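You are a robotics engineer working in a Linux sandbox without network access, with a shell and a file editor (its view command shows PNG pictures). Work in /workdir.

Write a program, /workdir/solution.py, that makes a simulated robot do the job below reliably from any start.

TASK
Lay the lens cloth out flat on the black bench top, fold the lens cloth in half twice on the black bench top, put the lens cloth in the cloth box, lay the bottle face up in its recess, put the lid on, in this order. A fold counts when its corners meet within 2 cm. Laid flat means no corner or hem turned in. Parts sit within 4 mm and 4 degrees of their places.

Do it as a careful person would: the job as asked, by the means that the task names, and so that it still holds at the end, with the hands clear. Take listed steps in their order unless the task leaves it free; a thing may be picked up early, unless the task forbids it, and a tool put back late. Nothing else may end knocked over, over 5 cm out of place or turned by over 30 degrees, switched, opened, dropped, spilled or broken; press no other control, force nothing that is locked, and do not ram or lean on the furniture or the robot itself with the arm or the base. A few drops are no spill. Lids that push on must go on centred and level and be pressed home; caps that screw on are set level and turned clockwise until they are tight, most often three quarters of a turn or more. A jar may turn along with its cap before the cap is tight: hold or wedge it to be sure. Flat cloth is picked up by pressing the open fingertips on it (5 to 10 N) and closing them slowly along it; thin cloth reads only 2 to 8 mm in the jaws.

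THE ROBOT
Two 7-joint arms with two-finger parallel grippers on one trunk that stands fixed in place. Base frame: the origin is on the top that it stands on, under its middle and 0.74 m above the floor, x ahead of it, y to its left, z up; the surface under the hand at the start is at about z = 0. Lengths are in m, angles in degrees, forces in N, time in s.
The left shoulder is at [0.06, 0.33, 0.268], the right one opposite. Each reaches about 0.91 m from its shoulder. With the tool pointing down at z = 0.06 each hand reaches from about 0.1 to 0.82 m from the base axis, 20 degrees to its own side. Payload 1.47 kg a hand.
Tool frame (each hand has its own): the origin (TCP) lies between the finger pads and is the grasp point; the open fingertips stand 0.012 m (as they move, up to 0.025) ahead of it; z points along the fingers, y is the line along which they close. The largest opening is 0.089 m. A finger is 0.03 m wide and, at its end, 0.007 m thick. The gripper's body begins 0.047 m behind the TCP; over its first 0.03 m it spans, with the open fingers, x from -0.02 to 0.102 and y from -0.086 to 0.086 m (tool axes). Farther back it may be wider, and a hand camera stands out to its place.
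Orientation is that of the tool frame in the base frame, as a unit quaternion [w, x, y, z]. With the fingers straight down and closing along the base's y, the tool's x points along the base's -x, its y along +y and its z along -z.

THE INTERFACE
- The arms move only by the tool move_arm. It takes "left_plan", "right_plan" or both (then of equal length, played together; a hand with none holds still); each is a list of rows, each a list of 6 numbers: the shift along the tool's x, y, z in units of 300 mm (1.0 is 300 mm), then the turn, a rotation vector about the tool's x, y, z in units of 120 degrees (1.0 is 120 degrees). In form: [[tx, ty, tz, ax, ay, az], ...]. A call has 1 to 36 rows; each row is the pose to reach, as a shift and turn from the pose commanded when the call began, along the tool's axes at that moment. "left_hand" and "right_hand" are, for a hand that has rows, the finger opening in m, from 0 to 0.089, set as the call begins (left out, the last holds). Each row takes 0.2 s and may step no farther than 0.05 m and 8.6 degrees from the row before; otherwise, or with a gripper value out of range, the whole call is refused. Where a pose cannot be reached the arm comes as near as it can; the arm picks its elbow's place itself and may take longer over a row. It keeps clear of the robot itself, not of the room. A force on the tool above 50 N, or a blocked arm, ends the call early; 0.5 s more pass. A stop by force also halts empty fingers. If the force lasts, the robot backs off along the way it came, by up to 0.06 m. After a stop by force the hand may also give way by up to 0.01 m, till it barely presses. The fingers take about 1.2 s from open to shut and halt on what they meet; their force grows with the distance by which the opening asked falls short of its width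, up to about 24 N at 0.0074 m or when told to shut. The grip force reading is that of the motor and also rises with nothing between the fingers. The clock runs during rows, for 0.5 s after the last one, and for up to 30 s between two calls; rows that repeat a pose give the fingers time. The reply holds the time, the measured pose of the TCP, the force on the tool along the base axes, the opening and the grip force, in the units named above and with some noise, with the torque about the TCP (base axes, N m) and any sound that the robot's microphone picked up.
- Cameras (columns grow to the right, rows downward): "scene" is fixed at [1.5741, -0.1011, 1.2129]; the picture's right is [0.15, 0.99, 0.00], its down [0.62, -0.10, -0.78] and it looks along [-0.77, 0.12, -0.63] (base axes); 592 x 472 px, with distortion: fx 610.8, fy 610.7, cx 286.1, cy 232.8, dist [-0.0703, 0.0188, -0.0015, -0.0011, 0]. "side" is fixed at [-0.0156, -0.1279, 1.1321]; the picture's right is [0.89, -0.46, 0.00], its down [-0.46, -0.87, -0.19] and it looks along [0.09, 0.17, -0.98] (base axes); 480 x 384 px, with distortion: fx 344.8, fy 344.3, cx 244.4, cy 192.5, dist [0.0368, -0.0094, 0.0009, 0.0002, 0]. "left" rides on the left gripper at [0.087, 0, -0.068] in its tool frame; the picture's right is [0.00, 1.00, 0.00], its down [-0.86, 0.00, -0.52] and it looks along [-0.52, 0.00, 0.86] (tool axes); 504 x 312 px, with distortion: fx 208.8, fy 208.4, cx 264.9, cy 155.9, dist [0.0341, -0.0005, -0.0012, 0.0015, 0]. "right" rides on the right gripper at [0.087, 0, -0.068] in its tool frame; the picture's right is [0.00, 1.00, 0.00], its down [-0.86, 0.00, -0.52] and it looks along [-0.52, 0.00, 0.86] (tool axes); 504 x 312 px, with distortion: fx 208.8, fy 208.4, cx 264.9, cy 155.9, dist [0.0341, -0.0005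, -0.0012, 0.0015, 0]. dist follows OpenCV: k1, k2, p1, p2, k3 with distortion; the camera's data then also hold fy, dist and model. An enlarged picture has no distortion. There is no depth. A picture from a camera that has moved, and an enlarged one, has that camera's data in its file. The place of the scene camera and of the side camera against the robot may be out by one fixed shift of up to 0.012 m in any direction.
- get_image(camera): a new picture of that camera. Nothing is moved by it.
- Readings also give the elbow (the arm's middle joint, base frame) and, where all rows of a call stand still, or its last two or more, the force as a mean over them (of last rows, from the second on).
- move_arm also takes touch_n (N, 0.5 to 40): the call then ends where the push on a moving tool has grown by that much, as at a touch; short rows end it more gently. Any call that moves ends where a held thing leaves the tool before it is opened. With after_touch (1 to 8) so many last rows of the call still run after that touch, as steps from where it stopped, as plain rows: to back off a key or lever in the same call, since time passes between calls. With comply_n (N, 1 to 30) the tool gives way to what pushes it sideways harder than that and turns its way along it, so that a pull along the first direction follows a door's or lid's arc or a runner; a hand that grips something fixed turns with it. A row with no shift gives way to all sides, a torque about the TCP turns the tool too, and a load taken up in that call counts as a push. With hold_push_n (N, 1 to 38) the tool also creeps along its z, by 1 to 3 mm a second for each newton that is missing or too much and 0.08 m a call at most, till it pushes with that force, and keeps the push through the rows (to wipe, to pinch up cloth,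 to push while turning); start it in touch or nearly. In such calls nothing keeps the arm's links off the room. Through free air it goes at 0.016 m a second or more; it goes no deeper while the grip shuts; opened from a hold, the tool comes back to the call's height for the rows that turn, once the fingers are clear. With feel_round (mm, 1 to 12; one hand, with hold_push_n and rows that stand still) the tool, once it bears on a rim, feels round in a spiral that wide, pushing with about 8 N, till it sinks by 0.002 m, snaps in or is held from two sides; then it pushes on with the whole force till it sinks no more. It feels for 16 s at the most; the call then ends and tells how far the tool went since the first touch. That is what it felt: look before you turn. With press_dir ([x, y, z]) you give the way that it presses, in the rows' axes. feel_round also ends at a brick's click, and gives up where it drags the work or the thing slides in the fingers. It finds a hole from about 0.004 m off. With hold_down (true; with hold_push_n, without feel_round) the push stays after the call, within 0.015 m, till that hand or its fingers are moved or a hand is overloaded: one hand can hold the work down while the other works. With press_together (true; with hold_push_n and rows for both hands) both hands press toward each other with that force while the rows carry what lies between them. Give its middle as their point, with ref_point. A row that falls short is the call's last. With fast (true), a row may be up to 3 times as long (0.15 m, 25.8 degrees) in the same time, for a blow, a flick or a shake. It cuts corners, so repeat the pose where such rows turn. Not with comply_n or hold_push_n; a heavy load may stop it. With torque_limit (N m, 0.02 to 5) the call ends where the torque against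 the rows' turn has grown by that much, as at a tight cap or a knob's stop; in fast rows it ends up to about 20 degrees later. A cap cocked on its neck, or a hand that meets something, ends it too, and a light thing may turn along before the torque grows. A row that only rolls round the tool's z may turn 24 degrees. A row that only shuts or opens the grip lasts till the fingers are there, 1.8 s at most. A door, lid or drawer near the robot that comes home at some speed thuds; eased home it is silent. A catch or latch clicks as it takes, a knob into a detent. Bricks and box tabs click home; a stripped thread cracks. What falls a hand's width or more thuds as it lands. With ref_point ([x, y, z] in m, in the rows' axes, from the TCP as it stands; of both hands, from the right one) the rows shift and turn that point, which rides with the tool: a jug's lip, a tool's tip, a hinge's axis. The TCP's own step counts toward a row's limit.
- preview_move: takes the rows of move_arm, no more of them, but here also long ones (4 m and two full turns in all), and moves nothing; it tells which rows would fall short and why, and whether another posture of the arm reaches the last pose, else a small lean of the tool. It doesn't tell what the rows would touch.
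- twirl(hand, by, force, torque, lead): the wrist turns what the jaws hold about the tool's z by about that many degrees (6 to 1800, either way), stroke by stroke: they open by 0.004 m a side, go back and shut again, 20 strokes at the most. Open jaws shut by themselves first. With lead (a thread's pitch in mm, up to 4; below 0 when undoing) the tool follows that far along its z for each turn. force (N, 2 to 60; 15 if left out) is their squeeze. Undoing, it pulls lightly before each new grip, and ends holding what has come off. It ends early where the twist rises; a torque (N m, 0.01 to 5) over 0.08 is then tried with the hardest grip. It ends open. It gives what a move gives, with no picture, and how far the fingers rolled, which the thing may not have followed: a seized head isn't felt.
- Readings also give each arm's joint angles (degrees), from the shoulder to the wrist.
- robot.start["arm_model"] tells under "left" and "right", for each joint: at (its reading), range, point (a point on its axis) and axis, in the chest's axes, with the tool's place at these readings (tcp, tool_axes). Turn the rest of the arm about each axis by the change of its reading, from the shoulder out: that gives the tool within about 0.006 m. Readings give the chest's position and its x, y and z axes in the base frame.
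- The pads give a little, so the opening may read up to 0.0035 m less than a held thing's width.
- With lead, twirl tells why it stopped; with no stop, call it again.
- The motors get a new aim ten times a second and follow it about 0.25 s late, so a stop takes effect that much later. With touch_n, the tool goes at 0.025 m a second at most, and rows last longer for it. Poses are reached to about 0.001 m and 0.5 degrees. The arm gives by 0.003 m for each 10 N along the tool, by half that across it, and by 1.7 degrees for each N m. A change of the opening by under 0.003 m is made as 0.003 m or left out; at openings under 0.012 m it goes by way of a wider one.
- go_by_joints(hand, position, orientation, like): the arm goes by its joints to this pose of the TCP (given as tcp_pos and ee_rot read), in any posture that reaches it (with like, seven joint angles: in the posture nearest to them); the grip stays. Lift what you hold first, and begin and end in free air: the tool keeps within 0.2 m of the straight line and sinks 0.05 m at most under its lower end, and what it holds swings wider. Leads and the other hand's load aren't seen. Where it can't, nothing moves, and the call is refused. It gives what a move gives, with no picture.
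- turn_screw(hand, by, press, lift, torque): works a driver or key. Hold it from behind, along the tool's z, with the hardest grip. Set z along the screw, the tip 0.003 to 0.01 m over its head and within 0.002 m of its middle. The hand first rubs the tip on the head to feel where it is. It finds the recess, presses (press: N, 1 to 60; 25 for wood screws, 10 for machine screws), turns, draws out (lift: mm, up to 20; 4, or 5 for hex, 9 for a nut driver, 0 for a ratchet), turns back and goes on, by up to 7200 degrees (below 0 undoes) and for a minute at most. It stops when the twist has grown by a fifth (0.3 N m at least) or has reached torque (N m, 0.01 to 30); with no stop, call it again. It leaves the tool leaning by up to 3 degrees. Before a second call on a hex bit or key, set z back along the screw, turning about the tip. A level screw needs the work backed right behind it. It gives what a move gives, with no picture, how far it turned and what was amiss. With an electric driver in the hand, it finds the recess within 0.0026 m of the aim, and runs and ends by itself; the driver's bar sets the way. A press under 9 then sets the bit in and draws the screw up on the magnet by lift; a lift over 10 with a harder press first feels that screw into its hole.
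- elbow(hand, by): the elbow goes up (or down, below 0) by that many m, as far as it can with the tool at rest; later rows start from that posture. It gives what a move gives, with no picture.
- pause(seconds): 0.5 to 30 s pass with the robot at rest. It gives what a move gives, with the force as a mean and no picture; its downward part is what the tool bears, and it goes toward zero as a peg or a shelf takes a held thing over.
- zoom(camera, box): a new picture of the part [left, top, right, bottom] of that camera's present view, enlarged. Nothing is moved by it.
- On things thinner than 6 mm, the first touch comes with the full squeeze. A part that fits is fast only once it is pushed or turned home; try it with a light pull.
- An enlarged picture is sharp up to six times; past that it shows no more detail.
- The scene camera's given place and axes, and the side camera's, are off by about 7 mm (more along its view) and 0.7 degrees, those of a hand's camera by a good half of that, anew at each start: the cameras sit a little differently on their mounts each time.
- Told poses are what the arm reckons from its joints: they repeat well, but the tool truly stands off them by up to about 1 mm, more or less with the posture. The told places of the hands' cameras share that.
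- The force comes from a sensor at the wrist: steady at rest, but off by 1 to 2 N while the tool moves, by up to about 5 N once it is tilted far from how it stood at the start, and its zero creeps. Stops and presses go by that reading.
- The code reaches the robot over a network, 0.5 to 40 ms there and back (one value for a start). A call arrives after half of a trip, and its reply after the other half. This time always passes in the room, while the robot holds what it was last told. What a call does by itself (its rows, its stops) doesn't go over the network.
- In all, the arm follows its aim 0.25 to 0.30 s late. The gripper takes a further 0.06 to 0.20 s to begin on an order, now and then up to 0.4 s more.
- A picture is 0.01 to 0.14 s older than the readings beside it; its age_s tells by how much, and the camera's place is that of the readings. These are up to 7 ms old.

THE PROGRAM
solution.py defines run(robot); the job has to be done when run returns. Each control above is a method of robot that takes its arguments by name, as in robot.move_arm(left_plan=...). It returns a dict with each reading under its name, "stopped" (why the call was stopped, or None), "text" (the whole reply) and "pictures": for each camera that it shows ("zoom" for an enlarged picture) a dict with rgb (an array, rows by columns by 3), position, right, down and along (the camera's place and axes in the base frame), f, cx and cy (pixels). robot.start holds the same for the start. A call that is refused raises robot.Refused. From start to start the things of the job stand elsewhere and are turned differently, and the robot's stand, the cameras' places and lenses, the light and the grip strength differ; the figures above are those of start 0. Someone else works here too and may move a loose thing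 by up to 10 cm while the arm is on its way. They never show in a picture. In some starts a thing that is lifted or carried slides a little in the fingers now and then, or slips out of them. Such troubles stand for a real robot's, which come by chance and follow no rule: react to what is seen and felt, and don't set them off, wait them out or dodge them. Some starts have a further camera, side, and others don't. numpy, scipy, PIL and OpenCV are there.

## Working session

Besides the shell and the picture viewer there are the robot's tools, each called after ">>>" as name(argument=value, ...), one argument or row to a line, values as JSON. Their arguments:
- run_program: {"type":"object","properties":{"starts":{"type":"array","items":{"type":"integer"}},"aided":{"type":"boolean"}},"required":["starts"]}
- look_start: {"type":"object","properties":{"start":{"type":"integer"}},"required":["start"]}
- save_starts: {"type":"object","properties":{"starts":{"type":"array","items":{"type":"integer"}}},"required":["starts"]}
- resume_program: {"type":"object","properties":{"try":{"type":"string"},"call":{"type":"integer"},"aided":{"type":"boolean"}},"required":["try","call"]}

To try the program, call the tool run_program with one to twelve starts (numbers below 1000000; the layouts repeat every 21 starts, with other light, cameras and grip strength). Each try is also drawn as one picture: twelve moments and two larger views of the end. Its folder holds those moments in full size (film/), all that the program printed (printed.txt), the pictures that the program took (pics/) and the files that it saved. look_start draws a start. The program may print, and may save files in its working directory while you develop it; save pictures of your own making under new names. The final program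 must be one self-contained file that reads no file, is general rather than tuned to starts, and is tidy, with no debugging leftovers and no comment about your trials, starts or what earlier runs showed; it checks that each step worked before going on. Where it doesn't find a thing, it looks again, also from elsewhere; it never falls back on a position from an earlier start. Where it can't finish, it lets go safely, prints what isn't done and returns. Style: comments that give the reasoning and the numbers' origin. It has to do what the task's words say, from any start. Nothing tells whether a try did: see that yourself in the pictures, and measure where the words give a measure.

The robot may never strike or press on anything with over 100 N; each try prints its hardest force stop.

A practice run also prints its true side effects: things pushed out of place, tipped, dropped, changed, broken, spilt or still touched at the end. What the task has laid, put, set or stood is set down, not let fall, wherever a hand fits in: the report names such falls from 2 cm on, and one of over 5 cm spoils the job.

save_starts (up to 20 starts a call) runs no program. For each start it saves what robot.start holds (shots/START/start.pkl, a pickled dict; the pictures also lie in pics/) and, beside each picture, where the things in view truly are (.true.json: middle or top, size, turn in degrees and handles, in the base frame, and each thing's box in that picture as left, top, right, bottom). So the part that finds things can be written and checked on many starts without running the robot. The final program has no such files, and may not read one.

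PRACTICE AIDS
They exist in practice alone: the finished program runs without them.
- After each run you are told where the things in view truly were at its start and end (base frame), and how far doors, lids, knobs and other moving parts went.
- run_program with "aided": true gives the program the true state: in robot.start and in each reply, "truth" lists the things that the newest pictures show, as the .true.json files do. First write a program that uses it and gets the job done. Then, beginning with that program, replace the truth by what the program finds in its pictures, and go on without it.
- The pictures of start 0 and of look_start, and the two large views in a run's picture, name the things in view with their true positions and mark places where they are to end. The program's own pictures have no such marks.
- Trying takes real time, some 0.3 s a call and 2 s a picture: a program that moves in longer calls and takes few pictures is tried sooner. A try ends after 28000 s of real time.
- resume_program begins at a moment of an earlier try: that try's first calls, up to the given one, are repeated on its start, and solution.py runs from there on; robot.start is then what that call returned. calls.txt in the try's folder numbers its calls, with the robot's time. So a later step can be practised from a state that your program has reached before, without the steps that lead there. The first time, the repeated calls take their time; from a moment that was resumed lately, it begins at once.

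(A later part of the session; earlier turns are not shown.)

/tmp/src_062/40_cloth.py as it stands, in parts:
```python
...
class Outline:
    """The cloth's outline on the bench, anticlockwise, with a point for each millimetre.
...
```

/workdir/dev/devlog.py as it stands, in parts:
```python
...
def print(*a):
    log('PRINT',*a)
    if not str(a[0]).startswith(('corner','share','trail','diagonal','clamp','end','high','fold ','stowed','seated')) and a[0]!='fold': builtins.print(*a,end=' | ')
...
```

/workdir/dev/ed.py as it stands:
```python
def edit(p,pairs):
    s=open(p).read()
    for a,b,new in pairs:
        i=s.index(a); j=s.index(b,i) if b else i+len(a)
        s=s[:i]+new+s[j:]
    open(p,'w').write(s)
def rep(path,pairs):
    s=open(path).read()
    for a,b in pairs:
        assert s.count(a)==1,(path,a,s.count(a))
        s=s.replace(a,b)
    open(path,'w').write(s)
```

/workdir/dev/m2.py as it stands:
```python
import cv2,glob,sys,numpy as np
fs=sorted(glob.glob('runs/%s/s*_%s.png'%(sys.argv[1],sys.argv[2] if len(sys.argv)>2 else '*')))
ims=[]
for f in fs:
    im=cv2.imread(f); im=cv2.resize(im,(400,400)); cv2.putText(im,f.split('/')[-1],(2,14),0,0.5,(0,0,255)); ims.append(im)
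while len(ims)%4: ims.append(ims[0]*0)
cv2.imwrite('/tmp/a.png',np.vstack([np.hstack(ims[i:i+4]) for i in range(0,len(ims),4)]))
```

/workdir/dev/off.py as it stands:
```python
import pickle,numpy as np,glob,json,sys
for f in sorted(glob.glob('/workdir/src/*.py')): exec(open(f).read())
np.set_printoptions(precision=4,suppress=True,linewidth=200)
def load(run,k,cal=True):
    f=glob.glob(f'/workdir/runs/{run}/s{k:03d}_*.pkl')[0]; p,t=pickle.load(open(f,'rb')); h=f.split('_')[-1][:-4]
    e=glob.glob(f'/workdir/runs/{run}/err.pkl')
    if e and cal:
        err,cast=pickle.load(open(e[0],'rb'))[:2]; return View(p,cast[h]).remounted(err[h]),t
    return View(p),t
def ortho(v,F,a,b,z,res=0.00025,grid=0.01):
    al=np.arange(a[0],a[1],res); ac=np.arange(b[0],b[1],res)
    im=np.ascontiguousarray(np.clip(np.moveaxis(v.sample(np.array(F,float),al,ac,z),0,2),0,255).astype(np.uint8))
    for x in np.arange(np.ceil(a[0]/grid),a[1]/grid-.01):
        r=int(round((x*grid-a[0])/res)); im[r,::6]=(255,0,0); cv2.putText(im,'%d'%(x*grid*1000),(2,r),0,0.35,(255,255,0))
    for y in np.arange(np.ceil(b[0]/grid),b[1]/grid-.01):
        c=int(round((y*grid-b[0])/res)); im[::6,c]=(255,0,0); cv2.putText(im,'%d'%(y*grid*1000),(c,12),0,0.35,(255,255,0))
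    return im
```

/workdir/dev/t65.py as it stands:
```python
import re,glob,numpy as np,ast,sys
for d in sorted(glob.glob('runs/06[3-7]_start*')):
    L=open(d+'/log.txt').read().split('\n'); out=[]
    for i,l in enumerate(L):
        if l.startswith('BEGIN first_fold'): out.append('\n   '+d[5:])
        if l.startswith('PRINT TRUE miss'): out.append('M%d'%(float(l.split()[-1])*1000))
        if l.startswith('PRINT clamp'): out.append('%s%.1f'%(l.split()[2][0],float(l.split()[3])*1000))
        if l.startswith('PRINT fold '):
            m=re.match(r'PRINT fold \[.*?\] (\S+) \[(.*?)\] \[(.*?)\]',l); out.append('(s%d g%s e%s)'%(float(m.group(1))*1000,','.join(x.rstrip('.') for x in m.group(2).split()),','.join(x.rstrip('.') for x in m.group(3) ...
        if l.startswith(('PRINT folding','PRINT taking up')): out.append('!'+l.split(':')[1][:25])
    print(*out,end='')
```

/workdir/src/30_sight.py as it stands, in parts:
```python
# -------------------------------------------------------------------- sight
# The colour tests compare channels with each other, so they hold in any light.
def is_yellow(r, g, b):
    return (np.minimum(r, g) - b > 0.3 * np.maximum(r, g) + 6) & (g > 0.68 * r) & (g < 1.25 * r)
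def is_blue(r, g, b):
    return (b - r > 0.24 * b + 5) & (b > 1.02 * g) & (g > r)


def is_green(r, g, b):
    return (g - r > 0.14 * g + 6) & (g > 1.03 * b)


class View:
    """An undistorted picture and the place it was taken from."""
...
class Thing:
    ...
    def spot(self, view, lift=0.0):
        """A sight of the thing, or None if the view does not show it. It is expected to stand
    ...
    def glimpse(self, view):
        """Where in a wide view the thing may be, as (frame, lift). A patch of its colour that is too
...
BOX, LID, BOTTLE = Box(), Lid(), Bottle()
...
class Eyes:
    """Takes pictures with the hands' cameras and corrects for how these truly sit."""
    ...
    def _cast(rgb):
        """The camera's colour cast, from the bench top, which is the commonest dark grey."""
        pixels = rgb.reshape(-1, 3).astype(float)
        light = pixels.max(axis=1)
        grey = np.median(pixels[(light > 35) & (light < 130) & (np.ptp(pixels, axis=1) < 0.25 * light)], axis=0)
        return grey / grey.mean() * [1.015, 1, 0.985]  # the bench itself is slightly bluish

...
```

>>> run_program(
  starts=[114,115,116,117,118,119,120,121,122,123,124,125],
  aided=true,
)

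```text
start 114: the program ran to its end; ended at 593 s after 347 calls; force stops 0; side effects: none; picture: runs/073_start114/film.png
truly, at the start (base frame, m): lens cloth middle [0.243, -0.029, 0.022], its own corners [[0.291, -0.098, 0.001], [0.223, -0.034, 0.001], [0.171, 0.092, 0.001], [0.174, -0.012, 0.001]], 18% lying open; black bench top top [0.165, -0.07, 0.0], turned 90.0 degrees; cloth box top [0.343, 0.28, 0.004], turned 90.0 degrees; cleaner bottle middle [0.175, -0.522, 0.014], turned -88.0 degrees; box lid middle [0.367, -0.333, 0.019], turned 13.0 degrees; cloth box middle [0.305, 0.28, 0.025], turned 90.0 degrees; red tape gun middle [0.302, -0.943, 0.029], turned -175.0 degrees
truly, at the end (base frame, m): lens cloth middle [0.34, 0.29, 0.008], its own corners [[0.422, 0.359, 0.005], [0.417, 0.357, 0.007], [0.423, 0.358, 0.009], [0.413, 0.359, 0.015]], 26% lying open; black bench top top [0.165, -0.07, 0.0], turned 90.0 degrees; cloth box top [0.343, 0.279, 0.004], turned 90.0 degrees; cleaner bottle middle [0.205, 0.281, 0.018], turned -90.0 degrees; box lid middle [0.306, 0.279, 0.061], turned 90.0 degrees; cloth box middle [0.305, 0.279, 0.025], turned 90.0 degrees; yellow test lead middle [0.373, 0.686, 0.003]; yellow lead plug middle [0.253, 0.664, 0.006], turned 90.0 degrees
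unfurl#46 way 1 -1 | spread#110 draw#156 draw#167 tend#177 first_fold#185 TRUE miss 0.009 | second_fold#206 TRUE miss 0.014 | stow#241 TRUE miss 0.014 | pack_bottle#270 close_box#309 DONE 347 592.9 |

start 115: the program ran to its end; ended at 1463 s after 878 calls; force stops 0; side effects: none; picture: runs/073_start115/film.png
truly, at the start (base frame, m): lens cloth middle [0.189, -0.127, 0.021], its own corners [[0.215, -0.195, 0.001], [0.161, -0.121, 0.001], [0.132, 0.012, 0.001], [0.191, -0.139, 0.07]], 20% lying open; black bench top top [0.165, -0.17, 0.0], turned 90.0 degrees; cloth box top [0.343, 0.18, 0.004], turned 90.0 degrees; cleaner bottle middle [-0.013, -0.487, 0.014], turned 101.0 degrees; box lid middle [0.288, -0.511, 0.019], turned 0.0 degrees; cloth box middle [0.305, 0.18, 0.025], turned 90.0 degrees
truly, at the end (base frame, m): lens cloth middle [0.344, 0.189, 0.008], its own corners [[0.418, 0.265, 0.01], [0.412, 0.269, 0.01], [0.42, 0.267, 0.005], [0.403, 0.26, 0.012]], 26% lying open; black bench top top [0.165, -0.17, 0.0], turned 90.0 degrees; cloth box top [0.345, 0.179, 0.004], turned 90.0 degrees; cleaner bottle middle [0.208, 0.178, 0.018], turned -90.0 degrees; box lid middle [0.308, 0.179, 0.061], turned -90.0 degrees; yellow test lead middle [0.373, 0.586, 0.003]; yellow lead plug middle [0.253, 0.564, 0.006], turned 90.0 degrees; yellow lead plug middle [0.253, 0.608, 0.006], turned 90.0 degrees; cloth box middle [0.307, 0.179, 0.025], turned 90.0 degrees
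unfurl#32 way 1 1 | spread#144 draw#186 tend#197 knead#199 draw#210 tend#221 way 1 0 | spread#231 draw#273 tend#284 way 1 1 | spread#294 laying the cloth flat: the left hand has no room at [0.21 0.05] | draw#324 draw#335 tend#346 way 1 0 | spread#357 draw#397 tend#408 way 1 1 | spread#418 draw#462 tend#473 knead#477 tend#488 knead#492 tend#503 way 1 0 | spread#512 draw#557 tend#568 knead#576 tend#587 knead#595 draw#606 tend#617 tease#619 tend#628 tease#636 tend#645 way 1 1 | spread#654 draw#695 tend#706 first_fold#714 TRUE miss 0.017 | second_fold#735 TRUE miss 0.013 | stow#770 TRUE miss 0.020 | pack_bottle#799 close_box#841 DONE 878 1463.4 |

start 116: the program ran to its end; ended at 1503 s after 879 calls; force stops 0; side effects: none; picture: runs/073_start116/film.png
truly, at the start (base frame, m): lens cloth middle [0.225, 0.092, 0.022], its own corners [[0.242, 0.032, 0.001], [0.194, 0.084, 0.001], [0.18, 0.239, 0.003], [0.233, 0.075, 0.064]], 19% lying open; black bench top top [0.165, 0.08, 0.0], turned 90.0 degrees; cloth box top [0.343, 0.43, 0.004], turned 90.0 degrees; cleaner bottle middle [0.201, -0.237, 0.014], turned -91.0 degrees; box lid middle [0.372, -0.255, 0.019], turned 177.0 degrees; cloth box middle [0.305, 0.43, 0.025], turned 90.0 degrees
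truly, at the end (base frame, m): lens cloth middle [0.426, -0.002, -0.01], its own corners [[0.518, -0.155, -0.072], [0.516, 0.153, -0.077], [0.278, 0.157, 0.002], [0.284, -0.158, 0.011]], 79% lying open; black bench top top [0.165, 0.08, 0.0], turned 90.0 degrees; cloth box top [0.343, 0.43, 0.004], turned 90.0 degrees; cleaner bottle middle [0.088, -0.172, 0.014], turned -100.0 degrees; box lid middle [0.387, -0.347, 0.019], turned 90.0 degrees; cloth box middle [0.305, 0.43, 0.025], turned 90.0 degrees
unfurl#65 way 1 -1 | spread#124 draw#170 way 1 0 | spread#182 draw#227 draw#236 draw#246 way -1 0 | spread#257 draw#299 draw#308 tend#319 knead#321 tend#332 knead#334 tend#345 way 1 -1 | spread#354 laying the cloth flat: the arms would meet | unfurl#393 unfurl#454 way 1 -1 | spread#516 draw#557 draw#568 unfurl#579 way 1 0 | spread#641 draw#680 draw#689 draw#699 way -1 -1 | spread#711 draw#755 way 1 0 | spread#767 draw#808 tend#817 tease#821 tend#830 way 1 -1 | spread#839 EXC SystemError('cap')

start 117: the program ran to its end; ended at 1252 s after 729 calls; force stops 0; side effects: none; picture: runs/073_start117/film.png
truly, at the start (base frame, m): lens cloth middle [0.295, 0.148, 0.021], its own corners [[0.333, 0.085, 0.001], [0.269, 0.142, 0.001], [0.212, 0.263, 0.001], [0.267, 0.136, 0.031]], 18% lying open; black bench top top [0.165, 0.13, 0.0], turned 90.0 degrees; cloth box top [0.343, 0.48, 0.004], turned 90.0 degrees; cleaner bottle middle [0.118, -0.165, 0.014], turned -64.0 degrees; box lid middle [0.352, -0.137, 0.019], turned -176.0 degrees; cloth box middle [0.305, 0.48, 0.025], turned 90.0 degrees
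truly, at the end (base frame, m): lens cloth middle [0.345, 0.493, 0.008], its own corners [[0.423, 0.568, 0.005], [0.419, 0.564, 0.007], [0.426, 0.563, 0.007], [0.395, 0.547, 0.01]], 25% lying open; black bench top top [0.165, 0.13, 0.0], turned 90.0 degrees; cloth box top [0.345, 0.481, 0.004], turned 90.0 degrees; cleaner bottle middle [0.207, 0.483, 0.018], turned -90.0 degrees; box lid middle [0.307, 0.482, 0.061], turned -90.0 degrees; cloth box middle [0.307, 0.481, 0.025], turned 90.0 degrees; red tape gun middle [0.301, -0.743, 0.029], turned -175.0 degrees
moving the lid: the lid is not in the fingers | unfurl#75 way 1 0 | spread#149 draw#192 draw#201 draw#211 draw#221 way 1 -1 | spread#232 draw#276 tend#285 knead#287 tend#298 knead#300 way 1 0 | spread#312 draw#354 draw#363 tend#374 knead#380 way 1 1 | spread#392 draw#435 way 1 0 | spread#447 draw#492 way 1 1 | spread#502 draw#545 tend#554 first_fold#562 TRUE miss 0.030 | second_fold#583 TRUE miss 0.034 | stow#618 TRUE miss 0.036 | pack_bottle#647 close_box#690 DONE 729 1251.8 |

start 118: the program ran to its end; ended at 593 s after 349 calls; force stops 0; side effects: none; picture: runs/073_start118/film.png
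truly, at the start (base frame, m): lens cloth middle [0.237, -0.118, 0.02], its own corners [[0.249, -0.2, 0.001], [0.221, -0.121, 0.001], [0.251, 0.019, 0.001], [0.206, -0.124, 0.045]], 17% lying open; black bench top top [0.165, -0.07, 0.0], turned 90.0 degrees; cloth box top [0.343, 0.28, 0.004], turned 90.0 degrees; cleaner bottle middle [0.163, -0.485, 0.014], turned -74.0 degrees; box lid middle [0.381, -0.435, 0.019], turned 10.0 degrees; red tape gun middle [0.302, -0.943, 0.029], turned -175.0 degrees; cloth box middle [0.305, 0.28, 0.025], turned 90.0 degrees
truly, at the end (base frame, m): lens cloth middle [0.339, 0.289, 0.008], its own corners [[0.415, 0.361, 0.005], [0.403, 0.365, 0.022], [0.415, 0.365, 0.014], [0.414, 0.358, 0.012]], 27% lying open; black bench top top [0.165, -0.07, 0.0], turned 90.0 degrees; cloth box top [0.343, 0.279, 0.004], turned 90.0 degrees; cleaner bottle middle [0.205, 0.28, 0.018], turned -90.0 degrees; box lid middle [0.306, 0.279, 0.061], turned 90.0 degrees; cloth box middle [0.305, 0.279, 0.025], turned 90.0 degrees
unfurl#35 way -1 1 | spread#96 draw#137 tend#148 knead#150 tend#161 tease#168 tend#178 first_fold#186 TRUE miss 0.008 | second_fold#207 TRUE miss 0.022 | stow#242 TRUE miss 0.021 | pack_bottle#272 close_box#311 DONE 349 592.7 |

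start 119: the program ran to its end; ended at 1502 s after 861 calls; force stops 0; side effects: lens cloth is still touched; picture: runs/073_start119/film.png
truly, at the start (base frame, m): lens cloth middle [0.254, 0.034, 0.023], its own corners [[0.308, -0.017, 0.001], [0.246, 0.016, 0.001], [0.186, 0.137, 0.002], [0.216, 0.011, 0.029]], 19% lying open; black bench top top [0.165, 0.03, 0.0], turned 90.0 degrees; cloth box top [0.343, 0.38, 0.004], turned 90.0 degrees; cleaner bottle middle [0.072, -0.174, 0.014], turned -77.0 degrees; box lid middle [0.343, -0.341, 0.019], turned -178.0 degrees; cloth box middle [0.305, 0.38, 0.025], turned 90.0 degrees
truly, at the end (base frame, m): lens cloth middle [0.337, 0.235, 0.035], its own corners [[0.366, 0.136, 0.001], [0.422, 0.264, 0.023], [0.436, 0.21, 0.001], [0.302, 0.127, 0.001]], 29% lying open; black bench top top [0.165, 0.03, 0.0], turned 90.0 degrees; cloth box top [0.343, 0.38, 0.004], turned 90.0 degrees; cleaner bottle middle [0.072, -0.174, 0.014], turned -77.0 degrees; box lid middle [0.386, -0.347, 0.019], turned -90.0 degrees; cloth box middle [0.305, 0.38, 0.025], turned 90.0 degrees; yellow lead plug middle [0.253, 0.764, 0.006], turned 90.0 degrees
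unfurl#48 way 1 -1 | spread#123 draw#169 draw#178 tend#189 knead#195 tend#206 first_fold#215 TRUE miss 0.040 | folding the cloth: the fold is not neat | draw#240 unfurl#251 way 1 -1 | spread#350 draw#394 draw#405 tend#415 knead#417 tend#428 knead#430 tend#443 first_fold#451 TRUE miss 0.016 | folding the cloth: the fold is not neat | unfurl#476 way 1 -1 | spread#550 draw#588 draw#599 draw#610 way 1 1 | spread#622 draw#663 tend#674 knead#678 tend#689 first_fold#697 TRUE miss 0.012 | second_fold#718 TRUE miss 0.017 | stow#755 taking up the folded cloth: not all layers are in the fingers | draw#799 TRUE miss 0.019 | stow#810 TRUE miss 0.026 | folding the cloth: the fold is not neat | unfurl#845 EXC SystemError('cap')

start 120: the program ran to its end; ended at 1147 s after 635 calls; force stops 0; side effects: none; picture: runs/073_start120/film.png
truly, at the start (base frame, m): lens cloth middle [0.271, -0.127, 0.022], its own corners [[0.307, -0.19, 0.001], [0.241, -0.146, 0.002], [0.194, -0.008, 0.001], [0.288, -0.141, 0.06]], 18% lying open; black bench top top [0.165, -0.17, 0.0], turned 90.0 degrees; cloth box top [0.343, 0.18, 0.004], turned 90.0 degrees; cleaner bottle middle [0.08, -0.563, 0.014], turned 59.0 degrees; box lid middle [0.298, -0.513, 0.019], turned 4.0 degrees; cloth box middle [0.305, 0.18, 0.025], turned 90.0 degrees
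truly, at the end (base frame, m): lens cloth middle [0.346, 0.186, 0.009], its own corners [[0.427, 0.256, 0.012], [0.416, 0.255, 0.014], [0.421, 0.262, 0.005], [0.421, 0.258, 0.009]], 27% lying open; black bench top top [0.165, -0.17, 0.0], turned 90.0 degrees; cloth box top [0.345, 0.178, 0.004], turned 90.0 degrees; cleaner bottle middle [0.207, 0.177, 0.018], turned 89.0 degrees; box lid middle [0.308, 0.177, 0.061], turned 90.0 degrees; yellow test lead middle [0.373, 0.586, 0.003]; yellow lead plug middle [0.253, 0.564, 0.006], turned 90.0 degrees; yellow lead plug middle [0.253, 0.608, 0.006], turned 90.0 degrees; white test lead middle [0.373, 0.696, 0.003]; white lead plug middle [0.253, 0.674, 0.006], turned 90.0 degrees; cloth box middle [0.307, 0.178, 0.025], turned 90.0 degrees; white lead plug middle [0.253, 0.718, 0.006], turned 90.0 degrees
unfurl#31 laying the cloth flat: stopped in row 9 (left hand): the held thing left the tool; the commanded pose is now the measured one | unfurl#91 unfurl#192 taking the cloth: the right hand has no room at [ 0.33 -0.35] | way 1 1 | spread#270 draw#313 draw#324 tend#335 way 1 0 | spread#345 draw#387 tend#398 way 1 1 | spread#408 draw#452 tend#463 first_fold#472 TRUE miss 0.012 | second_fold#493 TRUE miss 0.013 | stow#528 TRUE miss 0.012 | pack_bottle#557 moving the bottle: stopped in row 1 (right hand): the held thing left the tool; the commanded pose is now the measured one | close_box#597 DONE 635 1146.8 |

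start 121: the program ran to its end; ended at 1023 s after 603 calls; force stops 0; side effects: none; picture: runs/073_start121/film.png
truly, at the start (base frame, m): lens cloth middle [0.227, 0.089, 0.022], its own corners [[0.247, 0.023, 0.001], [0.227, 0.113, 0.001], [0.167, 0.225, 0.001], [0.266, 0.088, 0.053]], 19% lying open; black bench top top [0.165, 0.03, 0.0], turned 90.0 degrees; cloth box top [0.343, 0.38, 0.004], turned 90.0 degrees; cleaner bottle middle [0.132, -0.2, 0.014], turned -172.0 degrees; box lid middle [0.335, -0.243, 0.019], turned 176.0 degrees; cloth box middle [0.305, 0.38, 0.025], turned 90.0 degrees
truly, at the end (base frame, m): lens cloth middle [0.34, 0.378, 0.008], its own corners [[0.418, 0.447, 0.012], [0.412, 0.452, 0.009], [0.418, 0.448, 0.013], [0.416, 0.45, 0.012]], 27% lying open; black bench top top [0.165, 0.03, 0.0], turned 90.0 degrees; cloth box top [0.341, 0.38, 0.004], turned 90.0 degrees; cleaner bottle middle [0.202, 0.381, 0.018], turned -90.0 degrees; box lid middle [0.303, 0.38, 0.061], turned 90.0 degrees; cloth box middle [0.303, 0.38, 0.025], turned 90.0 degrees; yellow test lead middle [0.373, 0.786, 0.003]; yellow lead plug middle [0.253, 0.764, 0.006], turned 90.0 degrees
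unfurl#67 way 1 -1 | spread#162 draw#206 draw#217 way 1 1 | spread#229 draw#271 tend#282 tease#288 tend#298 tease#304 tend#314 way 1 0 | spread#324 draw#369 tend#380 knead#386 tend#397 tease#403 tend#413 first_fold#422 TRUE miss 0.008 | second_fold#443 TRUE miss 0.009 | stow#478 TRUE miss 0.009 | pack_bottle#507 close_box#551 moving the lid: the lid is not in the fingers | DONE 603 1022.7 |

start 122: the program ran to its end; ended at 811 s after 487 calls; force stops 0; side effects: none; picture: runs/073_start122/film.png
truly, at the start (base frame, m): lens cloth middle [0.188, 0.131, 0.021], its own corners [[0.239, 0.078, 0.001], [0.166, 0.123, 0.004], [0.113, 0.243, 0.001], [0.158, 0.118, 0.039]], 18% lying open; black bench top top [0.165, 0.13, 0.0], turned 90.0 degrees; cloth box top [0.343, 0.48, 0.004], turned 90.0 degrees; cleaner bottle middle [0.002, -0.137, 0.014], turned 74.0 degrees; box lid middle [0.287, -0.149, 0.019], turned -173.0 degrees; cloth box middle [0.305, 0.48, 0.025], turned 90.0 degrees
truly, at the end (base frame, m): lens cloth middle [0.344, 0.495, 0.008], its own corners [[0.424, 0.566, 0.005], [0.427, 0.559, 0.008], [0.428, 0.559, 0.01], [0.423, 0.562, 0.012]], 26% lying open; black bench top top [0.165, 0.13, 0.0], turned 90.0 degrees; cloth box top [0.347, 0.482, 0.004], turned 90.0 degrees; cleaner bottle middle [0.21, 0.483, 0.018], turned -90.0 degrees; box lid middle [0.309, 0.482, 0.061], turned -90.0 degrees; cloth box middle [0.309, 0.482, 0.025], turned 90.0 degrees; red tape gun middle [0.301, -0.743, 0.029], turned -175.0 degrees
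moving the lid: stopped in row 5 (right hand): the held thing left the tool; the commanded pose is now the measured one | moving the lid: the lid is not in the fingers | unfurl#74 way 1 -1 | spread#176 draw#221 draw#232 tend#242 first_fold#250 TRUE miss 0.007 | second_fold#271 TRUE miss 0.010 | stow#308 TRUE miss 0.010 | pack_bottle#337 close_box#381 the lid is not in its seat | DONE 487 810.9 |

start 123: the program ran to its end; ended at 614 s after 360 calls; force stops 0; side effects: none; picture: runs/073_start123/film.png
truly, at the start (base frame, m): lens cloth middle [0.24, -0.124, 0.023], its own corners [[0.287, -0.181, 0.001], [0.214, -0.128, 0.003], [0.146, -0.018, 0.001], [0.293, -0.092, 0.005]], 21% lying open; black bench top top [0.165, -0.17, 0.0], turned 90.0 degrees; cloth box top [0.343, 0.18, 0.004], turned 90.0 degrees; cleaner bottle middle [0.119, -0.55, 0.014], turned -118.0 degrees; box lid middle [0.33, -0.578, 0.019], turned 156.0 degrees; cloth box middle [0.305, 0.18, 0.025], turned 90.0 degrees
truly, at the end (base frame, m): lens cloth middle [0.344, 0.188, 0.008], its own corners [[0.417, 0.257, 0.012], [0.419, 0.258, 0.01], [0.422, 0.258, 0.006], [0.419, 0.267, 0.005]], 27% lying open; black bench top top [0.165, -0.17, 0.0], turned 90.0 degrees; cloth box top [0.344, 0.18, 0.004], turned 90.0 degrees; cleaner bottle middle [0.207, 0.178, 0.018], turned 90.0 degrees; box lid middle [0.307, 0.18, 0.061], turned 90.0 degrees; yellow test lead middle [0.373, 0.586, 0.003]; yellow lead plug middle [0.253, 0.564, 0.006], turned 90.0 degrees; yellow lead plug middle [0.253, 0.608, 0.006], turned 90.0 degrees; white test lead middle [0.373, 0.696, 0.003]; white lead plug middle [0.253, 0.674, 0.006], turned 90.0 degrees; cloth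 box middle [0.306, 0.18, 0.025], turned 90.0 degrees; white lead plug middle [0.253, 0.718, 0.006], turned 90.0 degrees
unfurl#31 way 1 1 | spread#106 draw#148 draw#159 tend#170 first_fold#178 TRUE miss 0.013 | second_fold#199 TRUE miss 0.010 | stow#234 TRUE miss 0.012 | pack_bottle#263 placing the bottle: the bottle is not in the fingers | close_box#322 DONE 360 613.6 |

start 124: the program ran to its end; ended at 578 s after 361 calls; force stops 0; side effects: none; picture: runs/073_start124/film.png
truly, at the start (base frame, m): lens cloth middle [0.311, 0.031, 0.017], its own corners [[0.355, -0.031, 0.001], [0.276, 0.034, 0.003], [0.219, 0.134, 0.001], [0.371, 0.099, 0.001]], 22% lying open; black bench top top [0.165, 0.03, 0.0], turned 90.0 degrees; cloth box top [0.343, 0.38, 0.004], turned 90.0 degrees; cleaner bottle middle [0.076, -0.133, 0.014], turned -148.0 degrees; box lid middle [0.282, -0.42, 0.019], turned 90.0 degrees; cloth box middle [0.305, 0.38, 0.025], turned 90.0 degrees
truly, at the end (base frame, m): lens cloth middle [0.337, 0.391, 0.008], its own corners [[0.417, 0.456, 0.007], [0.42, 0.458, 0.008], [0.416, 0.459, 0.013], [0.419, 0.457, 0.005]], 26% lying open; black bench top top [0.165, 0.03, 0.0], turned 90.0 degrees; cloth box top [0.343, 0.384, 0.004], turned 90.0 degrees; cleaner bottle middle [0.205, 0.382, 0.018], turned 89.0 degrees; box lid middle [0.305, 0.383, 0.061], turned 90.0 degrees; cloth box middle [0.305, 0.383, 0.025], turned 90.0 degrees; yellow test lead middle [0.373, 0.786, 0.003]; yellow lead plug middle [0.253, 0.764, 0.006], turned 90.0 degrees
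unfurl#33 way 1 0 | spread#93 draw#134 draw#145 tend#155 first_fold#163 TRUE miss 0.006 | second_fold#184 TRUE miss 0.011 | stow#219 TRUE miss 0.010 | pack_bottle#248 close_box#294 DONE 361 577.6 |

start 125: the program ran to its end; ended at 32 s after 25 calls; force stops 0; side effects: none; picture: runs/073_start125/film.png
truly, at the start (base frame, m): lens cloth middle [0.278, -0.141, 0.02], its own corners [[0.316, -0.208, 0.001], [0.248, -0.148, 0.001], [0.176, -0.042, 0.001], [0.247, -0.15, 0.035]], 19% lying open; black bench top top [0.165, -0.17, 0.0], turned 90.0 degrees; cloth box top [0.343, 0.18, 0.004], turned 90.0 degrees; cleaner bottle middle [0.052, -0.566, 0.014], turned 157.0 degrees; box lid middle [0.331, -0.604, 0.019], turned 110.0 degrees; cloth box middle [0.305, 0.18, 0.025], turned 90.0 degrees
truly, at the end (base frame, m): lens cloth middle [0.278, -0.141, 0.02], its own corners [[0.316, -0.208, 0.001], [0.248, -0.148, 0.001], [0.176, -0.042, 0.001], [0.247, -0.15, 0.035]], 19% lying open; black bench top top [0.165, -0.17, 0.0], turned 90.0 degrees; cloth box top [0.343, 0.18, 0.004], turned 90.0 degrees; cleaner bottle middle [0.052, -0.566, 0.014], turned 157.0 degrees; box lid middle [0.331, -0.604, 0.019], turned 110.0 degrees; yellow test lead middle [0.373, 0.586, 0.003]; yellow lead plug middle [0.253, 0.564, 0.006], turned 90.0 degrees; yellow lead plug middle [0.253, 0.608, 0.006], turned 90.0 degrees; cloth box middle [0.305, 0.18, 0.025], turned 90.0 degrees; white lead plug middle [0.253, 0.674, 0.006], turned 90.0 degrees; white lead plug middle [0.253, 0.718, 0.006], turned 90.0 degrees
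EXC Trouble('the lid is not to be seen')
```

```bash
cd /workdir; cut -c1-200 runs/073_start125/log.txt | grep -v cloth | tail -50; python3 dev/m2.py 073_start125
```

```text
[#3 3s real 7] go_by_joints {}
     right [ 0.42  -0.449  0.26   0.115  0.229  0.115] F [-0.3, 0.5, -0.1] w 0.0889 0.0 j [-17, -18, 0, 130, 0, 68, -18]
[#4 6s real 12] go_by_joints {}
     left [0.419 0.45  0.259 0.115 0.229 0.115] F [-0.1, 0.0, -0.3] w 0.0889 0.1 j [-15, -18, -2, 130, 0, 68, -17]
[#5 7s real 14] go_by_joints {}
     left [ 0.384  0.407  0.354  7.231 -0.354  5.605] F [-0.1, 0.2, 0.2] w 0.0889 0.1 j [-14, -27, -1, 121, 4, 86, -9]
[#6 7s real 14] zoom {'camera': 'left', 'box': [127, 0, 403, 261]}
[#7 9s real 16] go_by_joints {}
     left [  0.355   0.146   0.283 -31.907   0.11   -0.031] F [0.1, 0.0, 0.2] w 0.0889 0.1 j [32, -25, 0, 132, 0, 73, 0]
[#8 9s real 16] zoom {'camera': 'left', 'box': [145, 2, 384, 242]}
[#9 12s real 18] go_by_joints {}
     left [   0.353    0.214    0.257 -104.977   11.925   18.165] F [0.3, 0.0, -0.1] w 0.0889 0.1 j [29, -26, -19, 137, 12, 76, -95]
[#10 12s real 19] zoom {'camera': 'left', 'box': [139, 0, 390, 248]}
[#11 15s real 21] go_by_joints {}
     left [  0.343   0.133   0.236 -30.188  -0.113  -6.145] F [-0.1, 0.0, 0.3] w 0.0889 0.1 j [34, -21, 3, 136, -3, 69, 8]
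[#12 15s real 21] zoom {'camera': 'left', 'box': [131, 0, 399, 256]}
[#13 17s real 24] go_by_joints {}
     left [  0.287   0.127   0.255  44.989 -11.962 -17.8  ] F [-0.2, -0.1, 0.0] w 0.0889 0.0 j [33, -30, 19, 140, -11, 75, 98]
[#14 17s real 24] zoom {'camera': 'left', 'box': [138, 0, 391, 248]}
[#15 20s real 27] go_by_joints {}
     left [ 0.42   0.45   0.26   0.115 -0.115 -0.   ] F [0.2, -0.1, 0.0] w 0.0889 0.1 j [-15, -18, -2, 130, 0, 68, -17]
[#16 22s real 28] go_by_joints {}
     right [ 0.384 -0.407  0.353 -7.231 -0.154 -6.076] F [0.1, -0.1, -0.2] w 0.0889 0.1 j [-13, -26, -3, 121, 4, 86, -9]
[#17 22s real 29] zoom {'camera': 'right', 'box': [126, 0, 403, 261]}
[#18 23s real 30] go_by_joints {}
     right [  0.333  -0.607   0.269 -45.417  -6.044   5.762] F [0.1, -0.1, -0.1] w 0.0889 0.0 j [-43, -23, -1, 135, 0, 59, 0]
[#19 23s real 31] zoom {'camera': 'right', 'box': [138, 0, 392, 249]}
[#20 26s real 33] go_by_joints {}
     right [ 0.21  -0.058  0.352 61.181 -0.157  0.04 ] F [0.5, 0.3, 0.0] w 0.0889 0.0 j [59, -32, 1, 125, 0, 86, 0]
[#21 26s real 34] zoom {'camera': 'right', 'box': [124, 0, 404, 262]}
[#22 29s real 36] go_by_joints {}
     right [  0.208  -0.613   0.352 -62.262  -0.098   0.059] F [-0.1, 0.4, -0.1] w 0.0889 0.0 j [-60, -30, -1, 124, 0, 85, 0]
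[#23 29s real 37] zoom {'camera': 'right', 'box': [124, 0, 404, 262]}
[#24 32s real 39] go_by_joints {}
     right [  0.328  -0.015   0.33   48.572 -12.097 -11.764] F [-0.1, 0.6, -0.1] w 0.0889 0.2 j [47, -26, 2, 130, 0, 58, 1]
[#25 32s real 40] zoom {'camera': 'right', 'box': [114, 0, 414, 272]}
Traceback (most recent call last):
  File "solution.py", line 2055, in run
    try: main(Spy(robot))
         ~~~~^^^^^^^^^^^^
  File "solution.py", line 2102, in main
    J=Folder(r); J.survey(); instrument(J)
                 ~~~~~~~~^^
  File "solution.py", line 1202, in survey
    self.things[thing] = eyes.calibrate(hand, thing, eyes.find(hand, thing).frame)
                                                     ~~~~~~~~~^^^^^^^^^^^^^
  File "solution.py", line 828, in find
    raise Trouble(f"the {thing.name} is not to be seen")
<run_path>.Trouble: the lid is not to be seen
```

View /tmp/a.png

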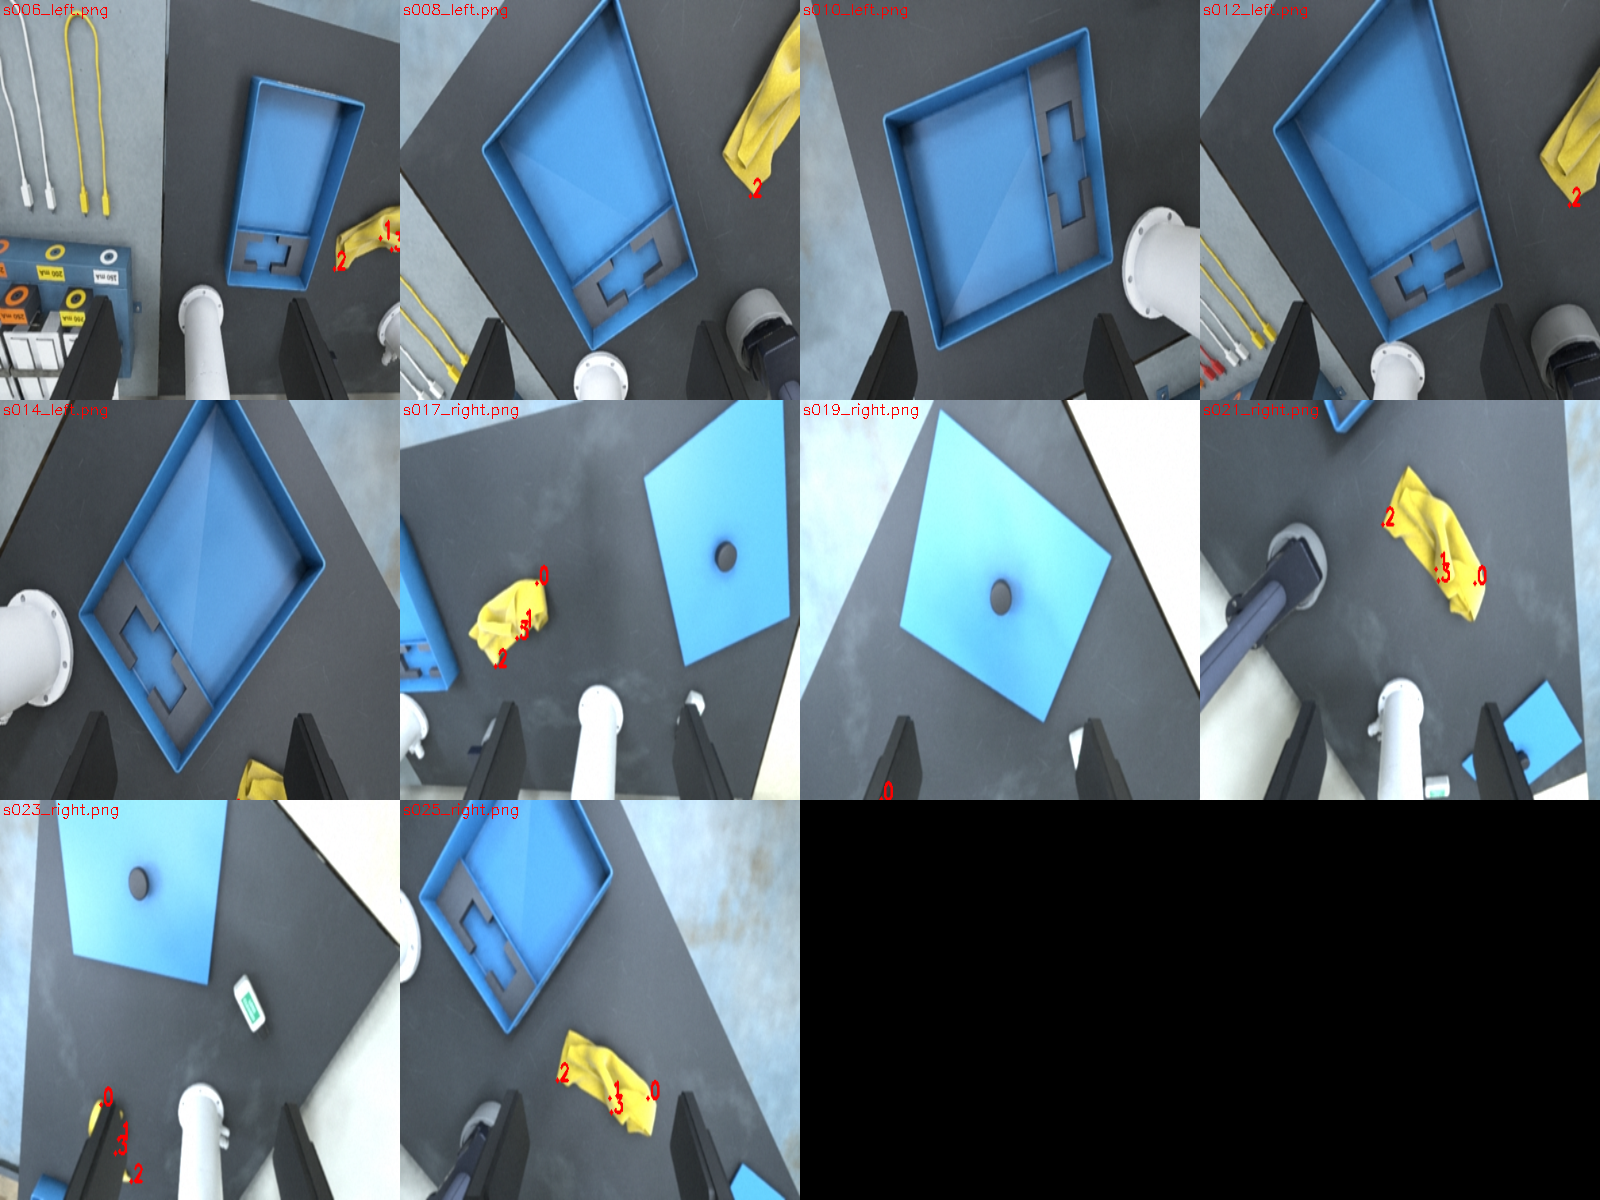

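```bash
cd /workdir && cat > dev/t68.py <<'E'
exec(open('dev/off.py').read())
import cv2
rgb=cv2.imread(sorted(glob.glob('runs/073_start125/pics/*_right.png'))[0])[:,:,::-1]
cast=Eyes._cast(rgb); print(cast)
p,t=pickle.load(open('runs/073_start125/s019_right.pkl','rb')); im=p['rgb']; H,W=im.shape[:2]
for u,v in ((.37,.08),(.4,.2),(.35,.35),(.3,.5),(.5,.35),(.7,.4),(.6,.7),(.1,.1),(.2,.8),(.9,.2)): print(u,v,im[int(v*H),int(u*W)],(im[int(v*H),int(u*W)]/cast).round())
p,t=pickle.load(open('runs/073_start125/s023_right.pkl','rb')); im=p['rgb']; H,W=im.shape[:2]
for u,v in ((.62,.49),(.625,.51),(.63,.53),(.64,.55)): print(u,v,im[int(v*H),int(u*W)],(im[int(v*H),int(u*W)]/cast).round())
p,t=pickle.load(open('runs/073_start125/s021_right.pkl','rb')); im=p['rgb']; H,W=im.shape[:2]
for u,v in ((.52,.25),(.55,.3),(.6,.35),(.66,.48),(.95,.05),(.99,.2)): print(u,v,im[int(v*H),int(u*W)],(im[int(v*H),int(u*W)]/cast).round())
E
python3 dev/t68.py; ls dev; ls shots | wc -l
```

```text
[0.9267 1.0079 1.0629]
0.37 0.08 [175 255 255] [189. 253. 240.]
0.4 0.2 [176 254 255] [190. 252. 240.]
0.35 0.35 [161 255 255] [174. 253. 240.]
0.3 0.5 [139 244 255] [150. 242. 240.]
0.5 0.35 [155 249 253] [167. 247. 238.]
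0.7 0.4 [140 243 255] [151. 241. 240.]
0.6 0.7 [117 218 254] [126. 216. 239.]
0.1 0.1 [232 255 255] [250. 253. 240.]
0.2 0.8 [112 123 136] [121. 122. 128.]
0.9 0.2 [255 255 255] [275. 253. 240.]
0.62 0.49 [ 84 215 175] [ 91. 213. 165.]
0.625 0.51 [181 255 245] [195. 253. 231.]
0.63 0.53 [149 232 212] [161. 230. 199.]
0.64 0.55 [150 226 204] [162. 224. 192.]
0.52 0.25 [255 254 100] [275. 252.  94.]
0.55 0.3 [239 225  91] [258. 223.  86.]
0.6 0.35 [230 220  93] [248. 218.  87.]
0.66 0.48 [255 255 103] [275. 253.  97.]
0.95 0.05 [186 205 211] [201. 203. 199.]
0.99 0.2 [180 204 214] [194. 202. 201.]
base0.py
base1.py
base2.py
c1.py
c2.py
c3.py
c4.py
c5.py
c6.py
common.py
crop.py
devlog.py
ed.py
exp.py
exp2.py
exp3.py
exp4.py
exp5.py
exp6.py
f1.py
f2.py
f3.py
f4.py
f5.py
fake.py
full.py
g1.py
k2.py
kin.py
lg.sh
lib6.py
lib7.py
lib8.py
lib9.py
m2.py
mont.py
near.py
off.py
old_fold.py
r1.py
r2.py
r3.py
t1.py
t10.py
t11.py
t12.py
t13.py
t14.py
t15.py
t16.py
t17.py
t18.py
t19.py
t2.py
t20.py
t21.py
t22.py
t23.py
t24.py
t25.py
t26.py
t27.py
t28.py
t29.py
t3.py
t30.py
t31.py
t32.py
t33.py
t34.py
t35.py
t36.py
t37.py
t38.py
t39.py
t4.py
t40.py
t41.py
t42.py
t43.py
t44.py
t45.py
t46.py
t47.py
t48.py
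t49.py
t5.py
t50.py
t51.py
t52.py
t53.py
t54.py
t55.py
t56.py
t57.py
t58.py
t59.py
t6.py
t60.py
t61.py
t62.py
t63.py
t64.py
t65.py
t66.py
t67.py
t68.py
t7.py
t8.py
t9.py
tc.sh
vis0.py
21
```

```bash
cd /workdir && python3 - <<'E'
exec(open('dev/ed.py').read())
rep('src/30_sight.py',[
('''# The colour tests compare channels with each other, so they hold in any light.
''','''# The colour tests compare channels with each other, so they hold in any light, short of overexposure.
CLIPPED = 232  # what an overexposed channel reads at the least, once the colour cast is taken out


'''),
('''    return (b - r > 0.24 * b + 5) & (b > 1.02 * g) & (g > r)''','''    return (b - r > 0.24 * b + 5) & (b > 1.02 * g) & (g > r) | (b > CLIPPED) & (r < 0.85 * g)'''),
('''(g > 1.03 * b)''','''(g > 1.03 * b) & (b < CLIPPED)'''),
])
E
cat > dev/t68.py <<'E'
exec(open('dev/off.py').read())
import cv2
rgb=cv2.imread(sorted(glob.glob('runs/073_start125/pics/*_right.png'))[0])[:,:,::-1]
cast=Eyes._cast(rgb)
for k in (17,19,21,23):
    p,t=pickle.load(open('runs/073_start125/s%03d_right.pkl'%k,'rb'))
    for gain in (1,1.1,1.2,1.3):
        q=dict(p); q['rgb']=np.clip(p['rgb']*float(gain),0,255).astype(np.uint8); v=View(q,cast)
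        s=LID.spot(v); b=BOTTLE.glimpse(v)
        print(k,gain,None if s is None else (s.frame,round(s.lift,4)),b, round(Outline(v).share,3) if k in(17,21) else '')
E
python3 dev/t68.py; python3 dev/t53.py 073 | cut -c1-1200; sed -i "s/06\[3-7\]/073/" dev/t65.py; python3 dev/t65.py
```

```text
17 1 (array([ 0.3278, -0.6007, 19.1286]), np.float64(-0.0009)) (None, 0.0) 0.167
17 1.1 (array([ 0.3279, -0.6005, 19.1292]), np.float64(-0.0004)) (None, 0.0) 0.16
17 1.2 (array([ 0.3281, -0.6003, 19.1381]), np.float64(-0.0001)) (None, 0.0) 0.149
17 1.3 (array([ 0.3282, -0.6002, 19.1295]), np.float64(0.0003)) (None, 0.0) 0.118
19 1 (array([ 0.3303, -0.601 , 19.2464]), np.float64(-0.003)) (None, 0.0) 
19 1.1 (array([ 0.3304, -0.601 , 19.2285]), np.float64(-0.0026)) (None, 0.0) 
19 1.2 (array([ 0.3305, -0.601 , 19.2207]), np.float64(-0.0023)) (None, 0.0) 
19 1.3 (array([ 0.3305, -0.6011, 19.2585]), np.float64(-0.002)) (None, 0.0) 
21 1 None (array([  0.0771,  -0.5792, -25.0181]), np.float64(-6.187482279945778e-06)) 0.185
21 1.1 None (None, 0.0) 0.18
21 1.2 None (None, 0.0) 0.175
21 1.3 None (None, 0.0) 0.17
23 1 (array([ 0.33  , -0.6014, 19.1737]), np.float64(-0.0036)) (array([  0.0505,  -0.5603, 155.9777]), np.float64(-2.652411329800265e-05)) 
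23 1.1 (array([ 0.3299, -0.6014, 19.1897]), np.float64(-0.0032)) (array([  0.0503,  -0.56  , 155.8925]), np.float64(-2.008140131759051e-05)) 
23 1.2 (array([ 0.3299, -0.6015, 19.1669]), np.float64(-0.0028)) (array([ 0.0658, -0.5674,  0.    ]), 0.0) 
23 1.3 None (None, 0.0) 
073_start114 U ( 0.57) S1,-1 ( 1.00 dA439 dB446 ) FOLD ( 1.00 dA439 dB446 )
073_start115 U ( 0.49) S1,1 (k 1.01 dA413 dB441 NLb18/1 FRb19/1 NRa30/1) S1,0 ( 1.00 dA410 dB441 NLb17/1 FRb22/1 NRa28/1) S1,1 !the left hand has no  ( 1.01 dA411 dB443 NLb17/1 FRb19/1 NRa27/1) S1,0 ( 1.01 dA410 dB441 NLb16/1 FLa12/6 FRb23/1 NRa27/1) S1,1 (kk 1.01 dA408 dB444 FLb20/2 NRb18/1 NLa31/1) S1,0 (kktt 1.02 dA420 dB444 FLb13/5 NRb13/1 NLa21/1) S1,1 ( 1.01 dA432 dB442 FRb12/2 FLa13/1) FOLD ( 1.01 dA432 dB442 FRb12/2 FLa13/1)
073_start116 U ( 0.31) S1,-1 ( 0.67) S1,0 ( 0.96 dA322 dB438 FRb45/1 NRa18/21 NLb70/1 FLa96/1) S-1,0 (kk 1.00 dA418 dB442 FRb12/1 NRa24/14 NLb18/1) S1,-1 !the arms would meet ( 0.43) U ( 0.52) U ( 0.53) S1,-1 ( 0.95 dA426 dB407 FLa49/11 FRb53/1) U ( 0.50) S1,0 ( 0.78) S-1,-1 ( 0.76) S1,0 (t 0.98 dA428 dB439 NRb21/10 NLa20/3) S1,-1 ( 0.98 dA428 dB439 NRb21/10 NLa20/3)
073_start117 U ( 0.56) S1,0 ( 0.88 dA339 dB440 NRb61/1 FLb37/7 NLa91/3) S1,-1 (kk 1.00 dA397 dB447 FRb25/1 NLb20/4 NRa44/9) S1,0 (k 1.00 dA389 dB444 FRb32/2 NLb22/4 NRa50/11) S1,1 ( 1.00 dA392 dB441 NRb24/1 FLb31/11 NLa50/10) S1,0 ( 0.99 dA392 dB440 NRb28/1 FLb28/6 NLa54/10) S1,1 ( 1.02 dA438 dB445 ) FOLD ( 1.02 dA438 dB445 )
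073_start118 U ( 0.61) S-1,1 (kt 1.01 dA436 dB438 NLb15/1) FOLD ( 1.01 dA436 dB438 NLb15/1)
073_start119 U ( 0.55) S1,-1 (k 1.00 dA432 dB436 FRb15/1 NRa15/3) FOLD ( 0.53) U ( 0.47) S1,-1 (kk 1.00 dA430 dB441 FRb13/1) FOLD ( 0.52) U ( 0.53) S1,-1 ( 0.92 dA351 dB439 FRb58/7 NRa69/12 NLb36/1 FLa26/9) S1,1 (k 1.00 dA429 dB443 ) FOLD ( 0.18) U ( 0.18)
073_start120 U !stopped in row 9 (lef ( 0.37) U ( 0.42) U ( 0.38) S1,1 ( 0.98 dA433 dB436 FLb14/3 NRb8/11 FRa16/3) S1,0 ( 0.96 dA421 dB436 NLa20/1 NRb23/10 FRa14/3) S1,1 ( 1.01 dA435 dB441 ) FOLD ( 1.01 dA435 dB441 )
073_start121 U ( 0.31) S1,-1 ( 0.97 dA361 dB431 FRb68/13 NRa71/1 NLb25/1 FLa22/1) S1,1 (tt 1.00 dA433 dB431 NRb19/15 FRa19/2) S1,0 (kt 1.01 dA437 dB441 NRb8/11) FOLD ( 1.01 dA437 dB441 NRb8/11)
073_start122 U ( 0.63) S1,-1 ( 1.01 dA440 dB442 ) FOLD ( 1.01 dA440 dB442 )
073_start123 U ( 0.45) S1,1 ( 1.01 dA437 dB444 ) FOLD ( 1.01 dA437 dB444 )
073_start124 U ( 0.44) S1,0 ( 0.99 dA437 dB443 ) FOLD ( 0.99 dA437 dB443 )
073_start125 

   073_start114 M9 (s4 g8,3,2,0 e8,2,6,5) l2.8 r2.8 M14 (s5 g3,2,7,7 e6,5,11,4) l4.4 M14 (s2 g2,1,4,1 e2,-0,2,1)
   073_start115 M17 (s6 g0,0,8,4 e9,2,6,4) l2.8 r2.8 M13 (s4 g4,2,6,3 e6,4,6,6) l3.8 M20 (s2 g2,2,2,3 e5,1,2,-1)
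   073_start117 M30 (s6 g7,3,1,1 e7,4,8,3) l3.2 r2.8 M34 (s3 g3,2,4,4 e7,4,5,7) l4.3 M36 (s1 g3,2,1,2 e-1,-2,5,1)
   073_start118 M8 (s5 g0,8,5,6 e6,1,6,4) l3.2 r2.9 M22 (s5 g2,2,7,4 e6,6,12,2) l4.4 M21 (s1 g2,3,1,2 e1,3,3,0)
   073_start119 M40 (s17 g7,24,1,8 e21,10,6,-4) ! the fold is not neat 
   073_start119 M16 (s9 g14,9,10,3 e6,2,14,-1) ! the fold is not neat 
   073_start119 M12 (s12 g2,1,4,9 e3,3,10,-10) l2.9 r2.9 M17 (s5 g1,2,7,2 e3,7,8,3) l2.4 l2.4 l2.9 ! not all layers are in th M19 (s5 g1,2,8,2 e2,7,8,2) l4.8 M26 (s14 g2,38,3,34 e0,41,44,-40) ! the fold is not neat
   073_start120 M12 (s4 g1,0,7,3 e8,2,9,1) l2.8 r2.8 M13 (s3 g2,2,6,5 e4,6,7,3) l4.4 M12 (s5 g3,6,4,1 e-0,1,4,-1)
   073_start121 M8 (s3 g3,1,5,6 e4,3,6,-3) l2.8 r2.8 M9 (s4 g3,1,6,3 e4,5,9,3) l4.0 M9 (s1 g2,3,3,1 e5,2,4,2)
   073_start122 M7 (s2 g5,3,1,0 e6,3,7,4) l2.5 r2.5 M10 (s2 g2,2,2,5 e6,3,8,2) l4.0 M10 (s4 g4,6,4,1 e3,2,2,3)
   073_start123 M13 (s5 g0,1,5,6 e8,2,9,1) l2.8 r2.5 M10 (s3 g2,2,5,3 e5,7,7,3) l4.5 M12 (s6 g1,1,7,4 e1,-2,6,5)
   073_start124 M6 (s3 g1,0,3,5 e8,1,4,1) l2.7 r2.7 M11 (s4 g3,2,7,3 e4,5,12,3) l4.0 M10 (s1 g2,2,2,2 e3,0,2,1)
```

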